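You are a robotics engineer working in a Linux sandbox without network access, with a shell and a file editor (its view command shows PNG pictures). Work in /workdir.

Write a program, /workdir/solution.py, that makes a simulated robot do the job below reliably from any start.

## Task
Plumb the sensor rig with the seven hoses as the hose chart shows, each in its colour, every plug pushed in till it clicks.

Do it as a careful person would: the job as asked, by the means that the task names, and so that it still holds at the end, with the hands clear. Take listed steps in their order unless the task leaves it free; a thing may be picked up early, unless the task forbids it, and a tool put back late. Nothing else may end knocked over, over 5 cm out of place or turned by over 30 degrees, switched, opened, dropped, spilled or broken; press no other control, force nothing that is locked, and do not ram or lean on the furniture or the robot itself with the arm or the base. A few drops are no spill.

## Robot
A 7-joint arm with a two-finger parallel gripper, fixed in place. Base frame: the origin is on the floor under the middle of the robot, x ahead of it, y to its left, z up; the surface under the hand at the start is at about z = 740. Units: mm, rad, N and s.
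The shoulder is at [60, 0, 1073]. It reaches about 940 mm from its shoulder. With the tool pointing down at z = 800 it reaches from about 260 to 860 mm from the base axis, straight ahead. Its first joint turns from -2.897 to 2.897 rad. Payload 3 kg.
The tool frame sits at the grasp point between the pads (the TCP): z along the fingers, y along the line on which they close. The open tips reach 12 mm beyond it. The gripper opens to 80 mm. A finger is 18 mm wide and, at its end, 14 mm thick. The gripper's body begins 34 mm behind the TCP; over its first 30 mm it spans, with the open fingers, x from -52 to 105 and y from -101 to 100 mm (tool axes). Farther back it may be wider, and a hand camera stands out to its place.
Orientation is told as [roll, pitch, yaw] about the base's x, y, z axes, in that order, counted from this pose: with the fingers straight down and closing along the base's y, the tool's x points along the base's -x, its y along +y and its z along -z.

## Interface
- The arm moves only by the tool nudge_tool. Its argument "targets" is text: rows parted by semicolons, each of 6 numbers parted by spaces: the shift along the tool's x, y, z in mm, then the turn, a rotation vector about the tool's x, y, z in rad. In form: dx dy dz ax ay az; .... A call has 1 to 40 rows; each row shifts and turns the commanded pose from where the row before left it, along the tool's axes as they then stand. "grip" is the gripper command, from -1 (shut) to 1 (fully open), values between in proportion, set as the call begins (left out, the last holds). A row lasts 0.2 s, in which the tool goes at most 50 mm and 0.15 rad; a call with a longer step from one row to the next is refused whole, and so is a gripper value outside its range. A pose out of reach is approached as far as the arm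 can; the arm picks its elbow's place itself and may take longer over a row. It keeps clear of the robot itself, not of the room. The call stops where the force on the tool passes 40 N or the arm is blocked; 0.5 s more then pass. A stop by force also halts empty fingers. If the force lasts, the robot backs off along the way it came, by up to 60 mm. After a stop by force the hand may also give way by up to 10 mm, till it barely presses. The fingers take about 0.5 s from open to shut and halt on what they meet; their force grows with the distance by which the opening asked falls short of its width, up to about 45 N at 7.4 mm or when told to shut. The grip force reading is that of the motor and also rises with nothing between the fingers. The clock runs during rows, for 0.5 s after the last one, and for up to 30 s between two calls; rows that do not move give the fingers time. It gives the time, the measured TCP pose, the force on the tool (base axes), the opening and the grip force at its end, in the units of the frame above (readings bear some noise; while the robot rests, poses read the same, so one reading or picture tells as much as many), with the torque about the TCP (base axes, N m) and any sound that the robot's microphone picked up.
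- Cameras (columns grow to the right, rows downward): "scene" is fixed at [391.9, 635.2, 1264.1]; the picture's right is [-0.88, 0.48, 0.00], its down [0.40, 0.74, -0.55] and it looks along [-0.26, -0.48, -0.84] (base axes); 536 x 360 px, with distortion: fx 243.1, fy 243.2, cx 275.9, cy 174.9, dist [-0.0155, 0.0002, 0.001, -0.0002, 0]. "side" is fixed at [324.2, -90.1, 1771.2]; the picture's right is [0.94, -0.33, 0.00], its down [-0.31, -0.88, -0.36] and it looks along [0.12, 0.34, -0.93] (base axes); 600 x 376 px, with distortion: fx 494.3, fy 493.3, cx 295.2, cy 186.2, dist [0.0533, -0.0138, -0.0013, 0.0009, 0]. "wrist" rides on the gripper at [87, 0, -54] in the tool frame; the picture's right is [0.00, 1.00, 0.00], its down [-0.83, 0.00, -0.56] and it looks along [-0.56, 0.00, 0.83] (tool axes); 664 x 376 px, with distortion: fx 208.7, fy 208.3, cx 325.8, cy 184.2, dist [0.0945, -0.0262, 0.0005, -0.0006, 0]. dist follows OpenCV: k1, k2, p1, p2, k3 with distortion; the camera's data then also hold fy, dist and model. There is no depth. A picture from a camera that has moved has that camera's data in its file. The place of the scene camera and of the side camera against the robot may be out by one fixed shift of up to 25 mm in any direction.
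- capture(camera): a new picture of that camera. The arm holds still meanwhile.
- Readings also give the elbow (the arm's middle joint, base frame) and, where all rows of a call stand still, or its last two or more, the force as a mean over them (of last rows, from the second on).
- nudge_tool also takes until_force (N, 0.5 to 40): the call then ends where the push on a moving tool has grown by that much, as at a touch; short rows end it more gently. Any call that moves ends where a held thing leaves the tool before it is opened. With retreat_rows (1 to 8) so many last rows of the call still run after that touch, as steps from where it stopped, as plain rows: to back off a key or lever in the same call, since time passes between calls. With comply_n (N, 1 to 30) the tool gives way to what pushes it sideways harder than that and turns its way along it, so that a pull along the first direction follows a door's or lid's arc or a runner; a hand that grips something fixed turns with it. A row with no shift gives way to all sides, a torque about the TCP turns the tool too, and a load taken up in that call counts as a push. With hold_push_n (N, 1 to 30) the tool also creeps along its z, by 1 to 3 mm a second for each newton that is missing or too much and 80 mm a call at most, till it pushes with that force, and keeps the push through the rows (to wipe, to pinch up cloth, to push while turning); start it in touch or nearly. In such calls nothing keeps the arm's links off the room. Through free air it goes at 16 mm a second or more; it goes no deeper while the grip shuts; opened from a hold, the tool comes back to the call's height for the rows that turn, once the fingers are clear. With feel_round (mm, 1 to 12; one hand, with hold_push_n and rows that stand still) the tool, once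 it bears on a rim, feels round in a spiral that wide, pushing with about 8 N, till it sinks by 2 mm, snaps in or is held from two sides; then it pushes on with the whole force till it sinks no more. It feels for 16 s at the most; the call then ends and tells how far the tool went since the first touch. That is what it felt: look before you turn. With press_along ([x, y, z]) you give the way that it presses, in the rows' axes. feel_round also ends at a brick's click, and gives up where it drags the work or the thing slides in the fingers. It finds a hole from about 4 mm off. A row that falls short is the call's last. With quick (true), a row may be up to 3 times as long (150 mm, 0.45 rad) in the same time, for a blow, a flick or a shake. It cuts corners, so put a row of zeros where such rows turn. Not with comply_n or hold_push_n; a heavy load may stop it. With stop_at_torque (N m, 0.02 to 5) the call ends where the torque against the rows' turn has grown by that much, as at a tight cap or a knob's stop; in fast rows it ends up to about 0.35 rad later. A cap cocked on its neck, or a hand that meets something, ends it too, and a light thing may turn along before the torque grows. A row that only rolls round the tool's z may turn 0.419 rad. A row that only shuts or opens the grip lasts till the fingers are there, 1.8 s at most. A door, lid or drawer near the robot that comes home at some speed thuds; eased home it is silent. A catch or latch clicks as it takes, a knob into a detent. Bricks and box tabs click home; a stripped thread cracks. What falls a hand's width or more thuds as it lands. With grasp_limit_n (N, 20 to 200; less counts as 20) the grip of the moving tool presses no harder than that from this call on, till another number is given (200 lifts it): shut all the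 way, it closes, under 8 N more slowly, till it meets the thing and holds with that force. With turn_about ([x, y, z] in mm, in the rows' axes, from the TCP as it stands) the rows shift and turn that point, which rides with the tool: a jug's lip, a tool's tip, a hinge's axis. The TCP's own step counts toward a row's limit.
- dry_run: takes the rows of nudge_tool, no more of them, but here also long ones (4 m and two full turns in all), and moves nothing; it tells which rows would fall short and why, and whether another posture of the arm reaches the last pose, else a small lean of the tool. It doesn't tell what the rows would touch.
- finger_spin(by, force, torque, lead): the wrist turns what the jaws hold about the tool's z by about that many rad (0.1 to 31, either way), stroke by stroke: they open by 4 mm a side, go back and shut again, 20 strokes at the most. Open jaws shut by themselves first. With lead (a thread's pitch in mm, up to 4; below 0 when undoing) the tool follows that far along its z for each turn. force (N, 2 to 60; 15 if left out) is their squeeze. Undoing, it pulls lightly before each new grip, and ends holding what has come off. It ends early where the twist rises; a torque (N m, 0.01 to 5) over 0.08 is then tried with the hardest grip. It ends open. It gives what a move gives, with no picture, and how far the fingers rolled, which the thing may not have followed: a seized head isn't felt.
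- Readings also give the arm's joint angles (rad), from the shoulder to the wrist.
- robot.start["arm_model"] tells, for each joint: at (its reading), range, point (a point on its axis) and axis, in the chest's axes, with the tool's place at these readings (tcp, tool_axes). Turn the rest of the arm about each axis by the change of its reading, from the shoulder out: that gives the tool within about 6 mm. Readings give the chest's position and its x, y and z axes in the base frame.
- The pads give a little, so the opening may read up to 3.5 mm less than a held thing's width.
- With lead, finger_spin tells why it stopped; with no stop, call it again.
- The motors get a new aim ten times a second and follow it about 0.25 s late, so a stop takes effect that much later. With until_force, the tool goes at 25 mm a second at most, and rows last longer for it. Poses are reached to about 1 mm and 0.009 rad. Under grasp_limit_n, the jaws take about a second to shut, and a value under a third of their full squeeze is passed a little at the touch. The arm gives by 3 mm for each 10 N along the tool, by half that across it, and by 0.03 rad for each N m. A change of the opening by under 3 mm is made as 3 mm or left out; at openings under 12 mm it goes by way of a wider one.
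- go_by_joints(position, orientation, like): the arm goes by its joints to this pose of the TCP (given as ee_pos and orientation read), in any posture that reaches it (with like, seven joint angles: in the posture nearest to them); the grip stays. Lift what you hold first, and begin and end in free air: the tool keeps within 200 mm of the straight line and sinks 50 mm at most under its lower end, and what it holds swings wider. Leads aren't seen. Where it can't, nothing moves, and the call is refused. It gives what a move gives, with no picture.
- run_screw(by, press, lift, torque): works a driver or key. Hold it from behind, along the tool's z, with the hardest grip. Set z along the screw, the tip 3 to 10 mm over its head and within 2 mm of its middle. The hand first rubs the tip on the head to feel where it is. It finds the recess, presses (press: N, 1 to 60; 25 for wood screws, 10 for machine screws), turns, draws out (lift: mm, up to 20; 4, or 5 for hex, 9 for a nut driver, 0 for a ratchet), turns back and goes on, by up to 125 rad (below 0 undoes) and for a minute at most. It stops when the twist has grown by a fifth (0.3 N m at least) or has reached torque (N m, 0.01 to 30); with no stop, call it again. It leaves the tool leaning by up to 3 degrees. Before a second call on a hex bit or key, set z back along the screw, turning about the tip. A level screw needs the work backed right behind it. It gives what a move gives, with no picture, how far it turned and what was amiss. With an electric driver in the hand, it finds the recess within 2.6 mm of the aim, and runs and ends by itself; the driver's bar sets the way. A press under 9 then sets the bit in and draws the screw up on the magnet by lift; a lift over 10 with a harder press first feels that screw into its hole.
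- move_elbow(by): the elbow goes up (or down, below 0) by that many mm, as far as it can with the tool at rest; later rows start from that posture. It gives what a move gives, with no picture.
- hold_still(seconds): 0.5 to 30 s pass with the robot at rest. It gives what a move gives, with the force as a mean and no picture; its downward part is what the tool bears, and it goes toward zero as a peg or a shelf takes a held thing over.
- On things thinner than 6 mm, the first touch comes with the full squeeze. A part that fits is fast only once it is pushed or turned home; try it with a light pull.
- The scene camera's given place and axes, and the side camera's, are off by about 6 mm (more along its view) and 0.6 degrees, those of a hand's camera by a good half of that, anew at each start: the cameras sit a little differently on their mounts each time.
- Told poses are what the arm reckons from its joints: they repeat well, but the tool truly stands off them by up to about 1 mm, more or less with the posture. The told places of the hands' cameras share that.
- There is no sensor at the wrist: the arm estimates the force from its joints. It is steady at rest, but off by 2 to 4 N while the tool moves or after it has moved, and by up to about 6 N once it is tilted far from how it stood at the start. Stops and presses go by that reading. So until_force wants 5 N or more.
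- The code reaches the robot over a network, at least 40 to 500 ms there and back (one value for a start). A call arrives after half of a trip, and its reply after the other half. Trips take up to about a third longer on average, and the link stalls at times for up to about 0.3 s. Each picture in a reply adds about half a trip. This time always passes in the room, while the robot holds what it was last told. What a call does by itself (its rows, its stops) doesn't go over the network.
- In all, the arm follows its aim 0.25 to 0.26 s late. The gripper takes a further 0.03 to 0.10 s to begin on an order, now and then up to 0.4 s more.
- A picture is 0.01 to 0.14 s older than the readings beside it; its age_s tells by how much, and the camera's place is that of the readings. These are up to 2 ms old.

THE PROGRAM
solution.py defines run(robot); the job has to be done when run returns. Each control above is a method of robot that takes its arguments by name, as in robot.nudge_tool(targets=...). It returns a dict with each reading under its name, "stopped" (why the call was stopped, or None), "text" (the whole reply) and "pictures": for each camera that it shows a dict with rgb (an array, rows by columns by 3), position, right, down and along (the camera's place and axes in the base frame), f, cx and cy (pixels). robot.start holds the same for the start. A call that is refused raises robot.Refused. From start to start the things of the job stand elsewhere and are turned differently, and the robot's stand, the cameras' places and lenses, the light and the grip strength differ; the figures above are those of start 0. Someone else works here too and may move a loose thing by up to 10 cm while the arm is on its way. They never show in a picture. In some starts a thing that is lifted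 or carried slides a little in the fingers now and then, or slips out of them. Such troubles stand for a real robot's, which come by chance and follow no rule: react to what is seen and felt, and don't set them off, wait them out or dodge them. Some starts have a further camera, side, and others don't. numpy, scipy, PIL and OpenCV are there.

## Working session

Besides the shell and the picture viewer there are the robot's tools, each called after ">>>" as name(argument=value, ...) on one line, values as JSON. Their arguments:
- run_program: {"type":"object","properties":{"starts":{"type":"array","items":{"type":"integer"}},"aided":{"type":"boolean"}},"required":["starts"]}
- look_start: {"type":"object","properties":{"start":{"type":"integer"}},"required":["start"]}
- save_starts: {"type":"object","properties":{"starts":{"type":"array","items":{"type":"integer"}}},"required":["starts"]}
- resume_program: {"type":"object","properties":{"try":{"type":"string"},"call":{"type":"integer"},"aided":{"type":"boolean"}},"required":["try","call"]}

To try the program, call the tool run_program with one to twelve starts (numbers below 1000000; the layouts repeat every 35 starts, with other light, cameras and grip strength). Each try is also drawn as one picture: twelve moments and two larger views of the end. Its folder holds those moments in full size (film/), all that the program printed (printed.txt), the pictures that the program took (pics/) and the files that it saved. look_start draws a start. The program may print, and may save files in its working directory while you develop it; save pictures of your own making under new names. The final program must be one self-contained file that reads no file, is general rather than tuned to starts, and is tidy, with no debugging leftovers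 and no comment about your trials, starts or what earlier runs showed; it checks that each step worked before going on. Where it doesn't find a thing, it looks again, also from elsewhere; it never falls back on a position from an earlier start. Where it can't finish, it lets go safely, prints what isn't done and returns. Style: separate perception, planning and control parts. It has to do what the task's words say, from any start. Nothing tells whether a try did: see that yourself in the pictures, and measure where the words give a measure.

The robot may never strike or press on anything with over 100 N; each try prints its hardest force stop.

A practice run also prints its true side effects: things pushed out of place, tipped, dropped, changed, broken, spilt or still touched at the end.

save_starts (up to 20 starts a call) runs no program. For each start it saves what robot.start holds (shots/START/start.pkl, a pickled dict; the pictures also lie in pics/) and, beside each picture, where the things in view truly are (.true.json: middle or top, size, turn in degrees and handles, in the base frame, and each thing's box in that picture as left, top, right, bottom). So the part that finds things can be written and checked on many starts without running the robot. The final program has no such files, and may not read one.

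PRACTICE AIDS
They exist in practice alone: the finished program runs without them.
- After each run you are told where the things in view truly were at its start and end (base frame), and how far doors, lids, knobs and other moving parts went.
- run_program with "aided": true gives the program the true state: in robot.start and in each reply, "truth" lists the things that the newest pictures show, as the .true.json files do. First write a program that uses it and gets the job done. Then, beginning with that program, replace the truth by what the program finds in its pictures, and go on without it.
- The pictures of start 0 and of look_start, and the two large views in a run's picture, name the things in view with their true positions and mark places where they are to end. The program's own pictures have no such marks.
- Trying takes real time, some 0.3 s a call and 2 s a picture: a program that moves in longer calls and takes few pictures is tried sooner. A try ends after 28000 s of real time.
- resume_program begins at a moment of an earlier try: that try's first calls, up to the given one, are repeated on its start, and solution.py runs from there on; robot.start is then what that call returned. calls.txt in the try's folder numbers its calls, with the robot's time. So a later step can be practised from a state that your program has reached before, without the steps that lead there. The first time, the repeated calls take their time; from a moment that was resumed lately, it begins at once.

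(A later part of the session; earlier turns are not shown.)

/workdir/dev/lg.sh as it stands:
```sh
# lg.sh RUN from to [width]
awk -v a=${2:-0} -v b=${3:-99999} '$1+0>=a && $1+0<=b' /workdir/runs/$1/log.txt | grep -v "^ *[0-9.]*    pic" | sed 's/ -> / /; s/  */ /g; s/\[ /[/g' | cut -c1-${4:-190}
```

>>> run_program(starts=[55,46,43,53,23,24,25,27,28,30,31,34], aided=true)

```text
start 55: the program ran to its end; ended at 1272 s after 723 calls; force stops 0; side effects: none; picture: runs/030_start55/film.png
truly, at the start (base frame, mm): red hose middle [244.0, 428.0, 751.0]; red hose plug middle [291.0, 347.0, 754.0], turned 41.0 degrees; red hose plug middle [319.0, 372.0, 754.0], turned -138.0 degrees; white hose middle [812.0, 22.0, 751.0]; white hose plug middle [737.0, 79.0, 754.0], turned -138.0 degrees; white hose plug middle [765.0, 104.0, 754.0], turned 41.0 degrees; white hose middle [744.0, -37.0, 751.0]; white hose plug middle [669.0, 19.0, 754.0], turned -138.0 degrees; white hose plug middle [698.0, 44.0, 754.0], turned 41.0 degrees; white hose middle [677.0, -97.0, 751.0]; white hose plug middle [602.0, -40.0, 754.0], turned -138.0 degrees; white hose plug middle [630.0, -15.0, 754.0], turned 41.0 degrees; yellow hose middle [190.0, 380.0, 751.0]; yellow hose plug middle [237.0, 299.0, 754.0], turned -137.0 degrees; yellow hose plug middle [265.0, 324.0, 754.0], turned -137.0 degrees; green hose middle [353.0, 523.0, 751.0]
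truly, at the end (base frame, mm): red hose middle [546.0, 208.0, 830.0]; red hose plug middle [477.0, 283.0, 806.0], turned 150.0 degrees; red hose plug middle [641.0, 148.0, 796.0], turned 170.0 degrees; white hose middle [672.0, 262.0, 818.0]; white hose plug middle [660.0, 234.0, 809.0], turned -157.0 degrees; white hose plug middle [611.0, 272.0, 809.0], turned 133.0 degrees; white hose middle [594.0, 199.0, 820.0]; white hose plug middle [697.0, 204.0, 809.0], turned -167.0 degrees; white hose plug middle [487.0, 234.0, 805.0], turned 91.0 degrees; white hose middle [569.0, 355.0, 883.0]; white hose plug middle [518.0, 346.0, 820.0], turned -72.0 degrees; white hose plug middle [573.0, 302.0, 809.0], turned -121.0 degrees; yellow hose middle [592.0, 193.0, 848.0]; yellow hose plug middle [561.0, 137.0, 795.0], turned -14.0 degrees; yellow hose plug middle [537.0, 235.0, 806.0], turned -15.0 degrees; green hose middle [515.0, 166.0, 841.0]
seated 1234ABCDEFGHPV

start 46: the program ran to its end; ended at 1514 s after 784 calls; force stops 0; side effects: none; picture: runs/030_start46/film.png
truly, at the start (base frame, mm): red hose middle [278.0, 378.0, 751.0]; red hose plug middle [339.0, 306.0, 754.0], turned 51.0 degrees; red hose plug middle [362.0, 336.0, 754.0], turned -128.0 degrees; white hose middle [853.0, 8.0, 751.0]; white hose plug middle [774.0, 60.0, 754.0], turned -134.0 degrees; white hose plug middle [802.0, 87.0, 754.0], turned 44.0 degrees; white hose middle [789.0, -55.0, 751.0]; white hose plug middle [710.0, -3.0, 754.0], turned -134.0 degrees; white hose plug middle [738.0, 24.0, 754.0], turned 44.0 degrees; white hose middle [725.0, -118.0, 751.0]; white hose plug middle [646.0, -66.0, 754.0], turned -134.0 degrees; white hose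 plug middle [674.0, -40.0, 754.0], turned 44.0 degrees; yellow hose middle [234.0, 321.0, 751.0]; yellow hose plug middle [294.0, 249.0, 754.0], turned -126.0 degrees; yellow hose plug middle [318.0, 279.0, 754.0], turned -127.0 degrees; green hose middle [367.0, 491.0, 751.0]
truly, at the end (base frame, mm): red hose middle [621.0, 199.0, 828.0]; red hose plug middle [545.0, 269.0, 805.0], turned 176.0 degrees; red hose plug middle [683.0, 107.0, 797.0], turned 155.0 degrees; white hose middle [742.0, 214.0, 855.0]; white hose plug middle [716.0, 188.0, 810.0], turned -159.0 degrees; white hose plug middle [675.0, 235.0, 810.0], turned 120.0 degrees; white hose middle [649.0, 198.0, 816.0]; white hose plug middle [748.0, 153.0, 810.0], turned 99.0 degrees; white hose plug middle [546.0, 219.0, 805.0], turned 123.0 degrees; white hose middle [648.0, 323.0, 882.0]; white hose plug middle [597.0, 324.0, 819.0], turned -94.0 degrees; white hose plug middle [644.0, 271.0, 809.0], turned -152.0 degrees; yellow hose middle [646.0, 155.0, 836.0]; yellow hose plug middle [603.0, 111.0, 795.0], turned -11.0 degrees; yellow hose plug middle [596.0, 212.0, 806.0], turned -9.0 degrees; green hose middle [557.0, 145.0, 836.0]
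seated 1234ABCDEFGHPV

start 43: the program ran to its end; ended at 1411 s after 855 calls; force stops 0; side effects: none; picture: runs/030_start43/film.png
truly, at the start (base frame, mm): red hose middle [287.0, 479.0, 751.0]; red hose plug middle [318.0, 390.0, 754.0], turned 31.0 degrees; red hose plug middle [351.0, 410.0, 754.0], turned -149.0 degrees; white hose middle [836.0, 55.0, 751.0]; white hose plug middle [757.0, 105.0, 754.0], turned -133.0 degrees; white hose plug middle [783.0, 133.0, 754.0], turned 46.0 degrees; white hose middle [774.0, -10.0, 751.0]; white hose plug middle [694.0, 40.0, 754.0], turned -133.0 degrees; white hose plug middle [721.0, 68.0, 754.0], turned 46.0 degrees; white hose middle [711.0, -75.0, 751.0]; white hose plug middle [632.0, -25.0, 754.0], turned -133.0 degrees; white hose plug middle [658.0, 3.0, 754.0], turned 46.0 degrees; yellow hose middle [225.0, 441.0, 751.0]; yellow hose plug middle [257.0, 353.0, 754.0], turned -147.0 degrees; yellow hose plug middle [289.0, 373.0, 754.0], turned -148.0 degrees; green hose middle [411.0, 553.0, 751.0]
truly, at the end (base frame, mm): red hose middle [586.0, 250.0, 835.0]; red hose plug middle [510.0, 321.0, 806.0], turned -170.0 degrees; red hose plug middle [640.0, 153.0, 795.0], turned 140.0 degrees; white hose middle [700.0, 249.0, 864.0]; white hose plug middle [677.0, 233.0, 809.0], turned -179.0 degrees; white hose plug middle [638.0, 281.0, 810.0], turned 121.0 degrees; white hose middle [610.0, 230.0, 810.0]; white hose plug middle [707.0, 195.0, 809.0], turned 97.0 degrees; white hose plug middle [508.0, 272.0, 806.0], turned 127.0 degrees; white hose middle [614.0, 387.0, 863.0]; white hose plug middle [564.0, 373.0, 820.0], turned -113.0 degrees; white hose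 plug middle [608.0, 320.0, 810.0], turned -158.0 degrees; yellow hose middle [530.0, 209.0, 818.0]; yellow hose plug middle [559.0, 160.0, 796.0], turned -23.0 degrees; yellow hose plug middle [557.0, 262.0, 805.0], turned -106.0 degrees; green hose middle [516.0, 198.0, 841.0]
white hose P-E: the plug is no longer where it was
white hose P-E: the plug is no longer where it was
white hose P-E: the plug is no longer where it was
seated 1234ABCDEFGHPV

start 53: the program ran to its end; ended at 1745 s after 1132 calls; force stops 0; side effects: none; picture: runs/030_start53/film.png
truly, at the start (base frame, mm): red hose middle [216.0, 448.0, 751.0]; red hose plug middle [262.0, 366.0, 754.0], turned 41.0 degrees; red hose plug middle [291.0, 391.0, 754.0], turned -138.0 degrees; white hose middle [794.0, 70.0, 751.0]; white hose plug middle [715.0, 122.0, 754.0], turned -135.0 degrees; white hose plug middle [742.0, 149.0, 754.0], turned 44.0 degrees; white hose middle [729.0, 7.0, 751.0]; white hose plug middle [651.0, 59.0, 754.0], turned -135.0 degrees; white hose plug middle [678.0, 86.0, 754.0], turned 44.0 degrees; white hose middle [665.0, -56.0, 751.0]; white hose plug middle [587.0, -4.0, 754.0], turned -135.0 degrees; white hose plug middle [614.0, 23.0, 754.0], turned 44.0 degrees; yellow hose middle [162.0, 400.0, 751.0]; yellow hose plug middle [208.0, 319.0, 754.0], turned -137.0 degrees; yellow hose plug middle [237.0, 344.0, 754.0], turned -137.0 degrees; green hose middle [324.0, 543.0, 751.0]
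truly, at the end (base frame, mm): red hose middle [543.0, 288.0, 834.0]; red hose plug middle [455.0, 345.0, 806.0], turned -171.0 degrees; red hose plug middle [615.0, 204.0, 796.0], turned 153.0 degrees; white hose middle [659.0, 325.0, 837.0]; white hose plug middle [636.0, 289.0, 809.0], turned -159.0 degrees; white hose plug middle [589.0, 330.0, 810.0], turned 131.0 degrees; white hose middle [571.0, 253.0, 829.0]; white hose plug middle [673.0, 259.0, 811.0], turned -165.0 degrees; white hose plug middle [464.0, 296.0, 806.0], turned 71.0 degrees; white hose middle [478.0, 385.0, 862.0]; white hose plug middle [499.0, 406.0, 819.0], turned -13.0 degrees; white hose plug middle [552.0, 360.0, 810.0], turned -143.0 degrees; yellow hose middle [568.0, 252.0, 840.0]; yellow hose plug middle [535.0, 196.0, 795.0], turned -8.0 degrees; yellow hose plug middle [514.0, 295.0, 805.0], turned 2.0 degrees; green hose middle [483.0, 212.0, 822.0]
blue hose 4-A: something lies over the plug
green hose 3-D: the plug did not click home
green hose 3-D: no loose green plug was found
green hose 3-D: no loose green plug was found
green hose 3-D: no loose green plug was found
green hose 3-D: the plug in port 3 did not come out
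seated 1234ABCDEFGHPV

start 23: the program ran to its end; ended at 1261 s after 782 calls; force stops 0; side effects: none; picture: runs/030_start23/film.png
truly, at the start (base frame, mm): red hose middle [268.0, 387.0, 751.0]; red hose plug middle [316.0, 306.0, 754.0], turned 42.0 degrees; red hose plug middle [344.0, 332.0, 754.0], turned -137.0 degrees; white hose middle [835.0, -12.0, 751.0]; white hose plug middle [754.0, 36.0, 754.0], turned -132.0 degrees; white hose plug middle [780.0, 64.0, 754.0], turned 47.0 degrees; white hose middle [774.0, -79.0, 751.0]; white hose plug middle [693.0, -31.0, 754.0], turned -132.0 degrees; white hose plug middle [719.0, -3.0, 754.0], turned 47.0 degrees; white hose middle [713.0, -145.0, 751.0]; white hose plug middle [633.0, -97.0, 754.0], turned -132.0 degrees; white hose plug middle [658.0, -69.0, 754.0], turned 47.0 degrees; yellow hose middle [215.0, 338.0, 751.0]; yellow hose plug middle [263.0, 258.0, 754.0], turned -136.0 degrees; yellow hose plug middle [291.0, 283.0, 754.0], turned -136.0 degrees; green hose middle [375.0, 484.0, 751.0]
truly, at the end (base frame, mm): red hose middle [567.0, 167.0, 831.0]; red hose plug middle [493.0, 244.0, 805.0], turned -178.0 degrees; red hose plug middle [617.0, 71.0, 796.0], turned 144.0 degrees; white hose middle [690.0, 181.0, 847.0]; white hose plug middle [657.0, 149.0, 810.0], turned -163.0 degrees; white hose plug middle [621.0, 199.0, 810.0], turned 112.0 degrees; white hose middle [586.0, 148.0, 817.0]; white hose plug middle [685.0, 111.0, 811.0], turned 156.0 degrees; white hose plug middle [490.0, 194.0, 806.0], turned 101.0 degrees; white hose middle [599.0, 291.0, 879.0]; white hose plug middle [549.0, 294.0, 819.0], turned -83.0 degrees; white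 hose plug middle [591.0, 237.0, 810.0], turned -157.0 degrees; yellow hose middle [582.0, 128.0, 838.0]; yellow hose plug middle [537.0, 81.0, 797.0], turned -15.0 degrees; yellow hose plug middle [539.0, 182.0, 805.0], turned -8.0 degrees; green hose middle [496.0, 121.0, 832.0]
seated 1234ABCDEFGHPV

start 24: the program ran to its end; ended at 1290 s after 763 calls; force stops 0; side effects: none; picture: runs/030_start24/film.png
truly, at the start (base frame, mm): red hose middle [461.0, 121.0, 751.0]; red hose plug middle [447.0, 28.0, 754.0], turned 2.0 degrees; red hose plug middle [485.0, 30.0, 754.0], turned -177.0 degrees; white hose middle [608.0, -526.0, 751.0]; white hose plug middle [586.0, -435.0, 754.0], turned -178.0 degrees; white hose plug middle [624.0, -433.0, 754.0], turned 1.0 degrees; white hose middle [518.0, -529.0, 751.0]; white hose plug middle [496.0, -437.0, 754.0], turned -178.0 degrees; white hose plug middle [534.0, -436.0, 754.0], turned 1.0 degrees; white hose middle [428.0, -531.0, 751.0]; white hose plug middle [406.0, -440.0, 754.0], turned -178.0 degrees; white hose plug middle [444.0, -439.0, 754.0], turned 1.0 degrees; yellow hose middle [389.0, 117.0, 751.0]; yellow hose plug middle [375.0, 24.0, 754.0], turned -175.0 degrees; yellow hose plug middle [413.0, 26.0, 754.0], turned -176.0 degrees; green hose middle [605.0, 128.0, 751.0]
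truly, at the end (base frame, mm): red hose middle [516.0, -208.0, 836.0]; red hose plug middle [509.0, -102.0, 806.0], turned 150.0 degrees; red hose plug middle [490.0, -313.0, 796.0], turned 104.0 degrees; white hose middle [565.0, -105.0, 888.0]; white hose plug middle [584.0, -100.0, 820.0], turned -63.0 degrees; white hose plug middle [579.0, -170.0, 810.0], turned -174.0 degrees; white hose middle [519.0, -230.0, 817.0]; white hose plug middle [568.0, -328.0, 810.0], turned 61.0 degrees; white hose plug middle [474.0, -137.0, 806.0], turned 62.0 degrees; white hose middle [591.0, -281.0, 823.0]; white hose plug middle [571.0, -280.0, 809.0], turned 127.0 degrees; white hose plug middle [576.0, -218.0, 809.0], turned 49.0 degrees; yellow hose middle [502.0, -246.0, 838.0]; yellow hose plug middle [437.0, -254.0, 796.0], turned -72.0 degrees; yellow hose plug middle [504.0, -178.0, 806.0], turned -62.0 degrees; green hose middle [427.0, -193.0, 846.0]
seated 1234ABCDEFGHPV

start 25: the program ran to its end; ended at 1608 s after 865 calls; force stops 0; side effects: none; picture: runs/030_start25/film.png
truly, at the start (base frame, mm): red hose middle [419.0, 118.0, 751.0]; red hose plug middle [404.0, 26.0, 754.0], turned 2.0 degrees; red hose plug middle [442.0, 27.0, 754.0], turned -177.0 degrees; white hose middle [529.0, -534.0, 751.0]; white hose plug middle [511.0, -442.0, 754.0], turned -180.0 degrees; white hose plug middle [549.0, -442.0, 754.0], turned -1.0 degrees; white hose middle [439.0, -533.0, 751.0]; white hose plug middle [421.0, -441.0, 754.0], turned -180.0 degrees; white hose plug middle [459.0, -441.0, 754.0], turned -1.0 degrees; white hose middle [349.0, -532.0, 751.0]; white hose plug middle [331.0, -440.0, 754.0], turned -180.0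 degrees; white hose plug middle [369.0, -440.0, 754.0], turned -1.0 degrees; yellow hose middle [347.0, 115.0, 751.0]; yellow hose plug middle [332.0, 23.0, 754.0], turned -176.0 degrees; yellow hose plug middle [370.0, 24.0, 754.0], turned -176.0 degrees; green hose middle [563.0, 124.0, 751.0]
truly, at the end (base frame, mm): red hose middle [530.0, -224.0, 832.0]; red hose plug middle [508.0, -121.0, 805.0], turned 150.0 degrees; red hose plug middle [522.0, -333.0, 795.0], turned 115.0 degrees; white hose middle [635.0, -267.0, 835.0]; white hose plug middle [597.0, -288.0, 809.0], turned 149.0 degrees; white hose plug middle [592.0, -226.0, 810.0], turned 83.0 degrees; white hose middle [538.0, -260.0, 810.0]; white hose plug middle [601.0, -336.0, 810.0], turned 140.0 degrees; white hose plug middle [480.0, -161.0, 806.0], turned 52.0 degrees; white hose middle [626.0, -120.0, 865.0]; white hose plug middle [583.0, -108.0, 820.0], turned -113.0 degrees; white hose plug middle [588.0, -178.0, 810.0], turned 174.0 degrees; yellow hose middle [521.0, -266.0, 837.0]; yellow hose plug middle [459.0, -282.0, 795.0], turned -62.0 degrees; yellow hose plug middle [515.0, -197.0, 806.0], turned -68.0 degrees; green hose middle [441.0, -227.0, 843.0]
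white hose P-E: the plug is no longer where it was
white hose P-E: the plug is no longer where it was
white hose P-E: the plug is no longer where it was
seated 1234ABCDEFGHPV

start 27: the program ran to its end; ended at 1499 s after 800 calls; force stops 0; side effects: none; picture: runs/030_start27/film.png
truly, at the start (base frame, mm): red hose middle [272.0, 407.0, 751.0]; red hose plug middle [327.0, 330.0, 754.0], turned 47.0 degrees; red hose plug middle [353.0, 359.0, 754.0], turned -132.0 degrees; white hose middle [830.0, -20.0, 751.0]; white hose plug middle [757.0, 39.0, 754.0], turned -140.0 degrees; white hose plug middle [787.0, 63.0, 754.0], turned 39.0 degrees; white hose middle [760.0, -77.0, 751.0]; white hose plug middle [687.0, -18.0, 754.0], turned -140.0 degrees; white hose plug middle [717.0, 6.0, 754.0], turned 39.0 degrees; white hose middle [691.0, -134.0, 751.0]; white hose plug middle [618.0, -75.0, 754.0], turned -140.0 degrees; white hose plug middle [647.0, -51.0, 754.0], turned 39.0 degrees; yellow hose middle [223.0, 353.0, 751.0]; yellow hose plug middle [279.0, 277.0, 754.0], turned -131.0 degrees; yellow hose plug middle [304.0, 305.0, 754.0], turned -131.0 degrees; green hose middle [369.0, 512.0, 751.0]
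truly, at the end (base frame, mm): red hose middle [550.0, 168.0, 829.0]; red hose plug middle [481.0, 248.0, 806.0], turned 149.0 degrees; red hose plug middle [624.0, 91.0, 796.0], turned 168.0 degrees; white hose middle [676.0, 201.0, 822.0]; white hose plug middle [655.0, 173.0, 809.0], turned -166.0 degrees; white hose plug middle [612.0, 218.0, 810.0], turned 122.0 degrees; white hose middle [581.0, 163.0, 813.0]; white hose plug middle [688.0, 138.0, 810.0], turned -177.0 degrees; white hose plug middle [484.0, 198.0, 805.0], turned 102.0 degrees; white hose middle [582.0, 305.0, 884.0]; white hose plug middle [531.0, 305.0, 821.0], turned -83.0 degrees; white hose plug middle [579.0, 253.0, 809.0], turned -152.0 degrees; yellow hose middle [579.0, 142.0, 840.0]; yellow hose plug middle [544.0, 92.0, 795.0], turned -22.0 degrees; yellow hose plug middle [533.0, 193.0, 807.0], turned 5.0 degrees; green hose middle [501.0, 128.0, 836.0]
seated 1234ABCDEFGHPV

start 28: the program ran to its end; ended at 1604 s after 981 calls; force stops 0; side effects: none; picture: runs/030_start28/film.png
truly, at the start (base frame, mm): red hose middle [259.0, 457.0, 751.0]; red hose plug middle [312.0, 379.0, 754.0], turned 45.0 degrees; red hose plug middle [338.0, 407.0, 754.0], turned -134.0 degrees; white hose middle [842.0, 54.0, 751.0]; white hose plug middle [765.0, 108.0, 754.0], turned -136.0 degrees; white hose plug middle [793.0, 134.0, 754.0], turned 43.0 degrees; white hose middle [776.0, -8.0, 751.0]; white hose plug middle [699.0, 47.0, 754.0], turned -136.0 degrees; white hose plug middle [727.0, 73.0, 754.0], turned 43.0 degrees; white hose middle [710.0, -69.0, 751.0]; white hose plug middle [633.0, -15.0, 754.0], turned -136.0 degrees; white hose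 plug middle [661.0, 11.0, 754.0], turned 43.0 degrees; yellow hose middle [209.0, 405.0, 751.0]; yellow hose plug middle [262.0, 328.0, 754.0], turned -133.0 degrees; yellow hose plug middle [288.0, 355.0, 754.0], turned -133.0 degrees; green hose middle [360.0, 560.0, 751.0]
truly, at the end (base frame, mm): red hose middle [578.0, 213.0, 837.0]; red hose plug middle [498.0, 283.0, 805.0], turned -165.0 degrees; red hose plug middle [634.0, 119.0, 797.0], turned 90.0 degrees; white hose middle [604.0, 342.0, 874.0]; white hose plug middle [551.0, 337.0, 819.0], turned -99.0 degrees; white hose plug middle [597.0, 284.0, 809.0], turned -152.0 degrees; white hose middle [602.0, 212.0, 818.0]; white hose plug middle [700.0, 164.0, 809.0], turned 16.0 degrees; white hose plug middle [499.0, 233.0, 805.0], turned 104.0 degrees; white hose middle [667.0, 252.0, 818.0]; white hose plug middle [669.0, 200.0, 809.0], turned 180.0 degrees; white hose plug middle [628.0, 247.0, 809.0], turned -59.0 degrees; yellow hose middle [518.0, 172.0, 817.0]; yellow hose plug middle [554.0, 124.0, 795.0], turned -27.0 degrees; yellow hose plug middle [548.0, 226.0, 806.0], turned -130.0 degrees; green hose middle [511.0, 161.0, 839.0]
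white hose H-V: the port's hole was not found
red hose 1-B: there is no room beside the port
seated 1234ABCDEFGHPV

start 30: the program ran to its end; ended at 1410 s after 847 calls; force stops 1, the hardest at 40 N; side effects: none; picture: runs/030_start30/film.png
truly, at the start (base frame, mm): red hose middle [277.0, 403.0, 751.0]; red hose plug middle [323.0, 321.0, 754.0], turned 40.0 degrees; red hose plug middle [352.0, 346.0, 754.0], turned -139.0 degrees; white hose middle [843.0, -17.0, 751.0]; white hose plug middle [768.0, 39.0, 754.0], turned -138.0 degrees; white hose plug middle [797.0, 65.0, 754.0], turned 41.0 degrees; white hose middle [776.0, -77.0, 751.0]; white hose plug middle [701.0, -20.0, 754.0], turned -138.0 degrees; white hose plug middle [729.0, 5.0, 754.0], turned 41.0 degrees; white hose middle [709.0, -136.0, 751.0]; white hose plug middle [633.0, -80.0, 754.0], turned -138.0 degrees; white hose plug middle [662.0, -55.0, 754.0], turned 41.0 degrees; yellow hose middle [223.0, 356.0, 751.0]; yellow hose plug middle [269.0, 274.0, 754.0], turned -137.0 degrees; yellow hose plug middle [298.0, 299.0, 754.0], turned -138.0 degrees; green hose middle [386.0, 497.0, 751.0]
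truly, at the end (base frame, mm): red hose middle [575.0, 186.0, 829.0]; red hose plug middle [487.0, 246.0, 805.0], turned -161.0 degrees; red hose plug middle [643.0, 101.0, 796.0], turned 159.0 degrees; white hose middle [683.0, 223.0, 823.0]; white hose plug middle [666.0, 186.0, 810.0], turned -175.0 degrees; white hose plug middle [621.0, 227.0, 809.0], turned 132.0 degrees; white hose middle [594.0, 153.0, 814.0]; white hose plug middle [702.0, 154.0, 810.0], turned -160.0 degrees; white hose plug middle [494.0, 197.0, 806.0], turned 90.0 degrees; white hose middle [581.0, 307.0, 887.0]; white hose plug middle [532.0, 307.0, 820.0], turned -99.0 degrees; white hose plug middle [585.0, 259.0, 810.0], turned -123.0 degrees; yellow hose middle [596.0, 151.0, 835.0]; yellow hose plug middle [563.0, 96.0, 795.0], turned 4.0 degrees; yellow hose plug middle [544.0, 195.0, 805.0], turned -29.0 degrees; green hose middle [511.0, 125.0, 845.0]
red hose 1-B: the grasp missed the barrel
white hose P-E: the grasp missed the barrel
seated 1234ABCDEFGHPV

start 31: the program ran to its end; ended at 2578 s after 1582 calls; force stops 0; side effects: none; picture: runs/030_start31/film.png
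truly, at the start (base frame, mm): red hose middle [205.0, 539.0, 751.0]; red hose plug middle [245.0, 454.0, 754.0], turned 37.0 degrees; red hose plug middle [275.0, 477.0, 754.0], turned -143.0 degrees; white hose middle [783.0, 124.0, 751.0]; white hose plug middle [707.0, 180.0, 754.0], turned -138.0 degrees; white hose plug middle [736.0, 206.0, 754.0], turned 41.0 degrees; white hose middle [715.0, 64.0, 751.0]; white hose plug middle [640.0, 121.0, 754.0], turned -138.0 degrees; white hose plug middle [668.0, 146.0, 754.0], turned 41.0 degrees; white hose middle [648.0, 5.0, 751.0]; white hose plug middle [572.0, 61.0, 754.0], turned -138.0 degrees; white hose plug middle [601.0, 87.0, 754.0], turned 41.0 degrees; yellow hose middle [147.0, 495.0, 751.0]; yellow hose plug middle [188.0, 410.0, 754.0], turned -141.0 degrees; yellow hose plug middle [218.0, 433.0, 754.0], turned -142.0 degrees; green hose middle [320.0, 625.0, 751.0]
truly, at the end (base frame, mm): red hose middle [452.0, 233.0, 856.0]; red hose plug middle [434.0, 127.0, 796.0], turned -47.0 degrees; red hose plug middle [425.0, 339.0, 805.0], turned -73.0 degrees; white hose middle [500.0, 31.0, 775.0]; white hose plug middle [513.0, 122.0, 812.0], turned 138.0 degrees; white hose plug middle [502.0, -29.0, 633.0], turned 93.0 degrees; white hose middle [446.0, 277.0, 793.0]; white hose plug middle [458.0, 212.0, 762.0], turned -179.0 degrees; white hose plug middle [395.0, 299.0, 806.0], turned -136.0 degrees; white hose middle [540.0, 190.0, 814.0]; white hose plug middle [511.0, 171.0, 809.0], turned 147.0 degrees; white hose plug middle [507.0, 232.0, 809.0], turned 63.0 degrees; yellow hose middle [364.0, 241.0, 841.0]; yellow hose plug middle [373.0, 179.0, 795.0], turned -41.0 degrees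; yellow hose plug middle [429.0, 263.0, 806.0], turned -143.0 degrees; green hose middle [355.0, 427.0, 823.0]
white hose H-V: the plug did not click home
white hose H-V: the port's hole was not found
white hose H-V: something lies over the plug
white hose H-V: no loose white plug was found
white hose H-V: the plug cannot be reached
white hose H-V: the plug in port H did not come out
white hose H-V: the plug is no longer where it was
green hose 3-D: the plug cannot be reached
green hose 3-D: the plug cannot be reached
green hose 3-D: the plug cannot be reached
green hose 3-D: the plug in port 3 did not come out
green hose 3-D: the plug cannot be reached
green hose 3-D: the plug cannot be reached
green hose 3-D: the plug in port 3 did not come out
green hose 3-D: the plug cannot be reached
green hose 3-D: the plug cannot be reached
white hose P-E: stopped in row 10: the held thing left the tool; the commanded pose is now the measured one
white hose P-E: the plug cannot be reached
white hose P-E: the plug cannot be reached
white hose P-E: the plug cannot be reached
white hose P-E: something lies over the plug
not done: the green hose from 3 to D
not done: the white hose from P to E
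seated 1234ABCFGHV

start 34: the program ran to its end; ended at 2139 s after 1209 calls; force stops 1, the hardest at 40 N; side effects: none; picture: runs/030_start34/film.png
truly, at the start (base frame, mm): red hose middle [282.0, 414.0, 751.0]; red hose plug middle [327.0, 331.0, 754.0], turned 40.0 degrees; red hose plug middle [356.0, 355.0, 754.0], turned -140.0 degrees; white hose middle [847.0, -1.0, 751.0]; white hose plug middle [771.0, 53.0, 754.0], turned -136.0 degrees; white hose plug middle [798.0, 79.0, 754.0], turned 43.0 degrees; white hose middle [781.0, -63.0, 751.0]; white hose plug middle [705.0, -8.0, 754.0], turned -136.0 degrees; white hose plug middle [733.0, 18.0, 754.0], turned 43.0 degrees; white hose middle [715.0, -124.0, 751.0]; white hose plug middle [639.0, -70.0, 754.0], turned -136.0 degrees; white hose plug middle [667.0, -44.0, 754.0], turned 43.0 degrees; yellow hose middle [227.0, 367.0, 751.0]; yellow hose plug middle [271.0, 285.0, 754.0], turned -138.0 degrees; yellow hose plug middle [301.0, 309.0, 754.0], turned -139.0 degrees; green hose middle [393.0, 506.0, 751.0]
truly, at the end (base frame, mm): red hose middle [584.0, 192.0, 829.0]; red hose plug middle [499.0, 249.0, 806.0], turned 146.0 degrees; red hose plug middle [676.0, 131.0, 796.0], turned 169.0 degrees; white hose middle [686.0, 265.0, 820.0]; white hose plug middle [686.0, 219.0, 810.0], turned -158.0 degrees; white hose plug middle [634.0, 252.0, 809.0], turned 141.0 degrees; white hose middle [619.0, 194.0, 825.0]; white hose plug middle [726.0, 193.0, 810.0], turned -144.0 degrees; white hose plug middle [514.0, 201.0, 807.0], turned 79.0 degrees; white hose middle [517.0, 282.0, 864.0]; white hose plug middle [533.0, 316.0, 819.0], turned 3.0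 degrees; white hose plug middle [593.0, 277.0, 810.0], turned -112.0 degrees; yellow hose middle [622.0, 172.0, 837.0]; yellow hose plug middle [598.0, 113.0, 795.0], turned 5.0 degrees; yellow hose plug middle [563.0, 208.0, 807.0], turned -30.0 degrees; green hose middle [537.0, 114.0, 830.0]
white hose H-V: no place to look from is in reach
white hose H-V: no place to look from is in reach
white hose H-V: no place to look from is in reach
green hose 3-D: the plug did not click home
green hose 3-D: no place to look from is in reach
green hose 3-D: no place to look from is in reach
green hose 3-D: no place to look from is in reach
green hose 3-D: the plug has slid in the fingers
seated 1234ABCDEFGHPV
```

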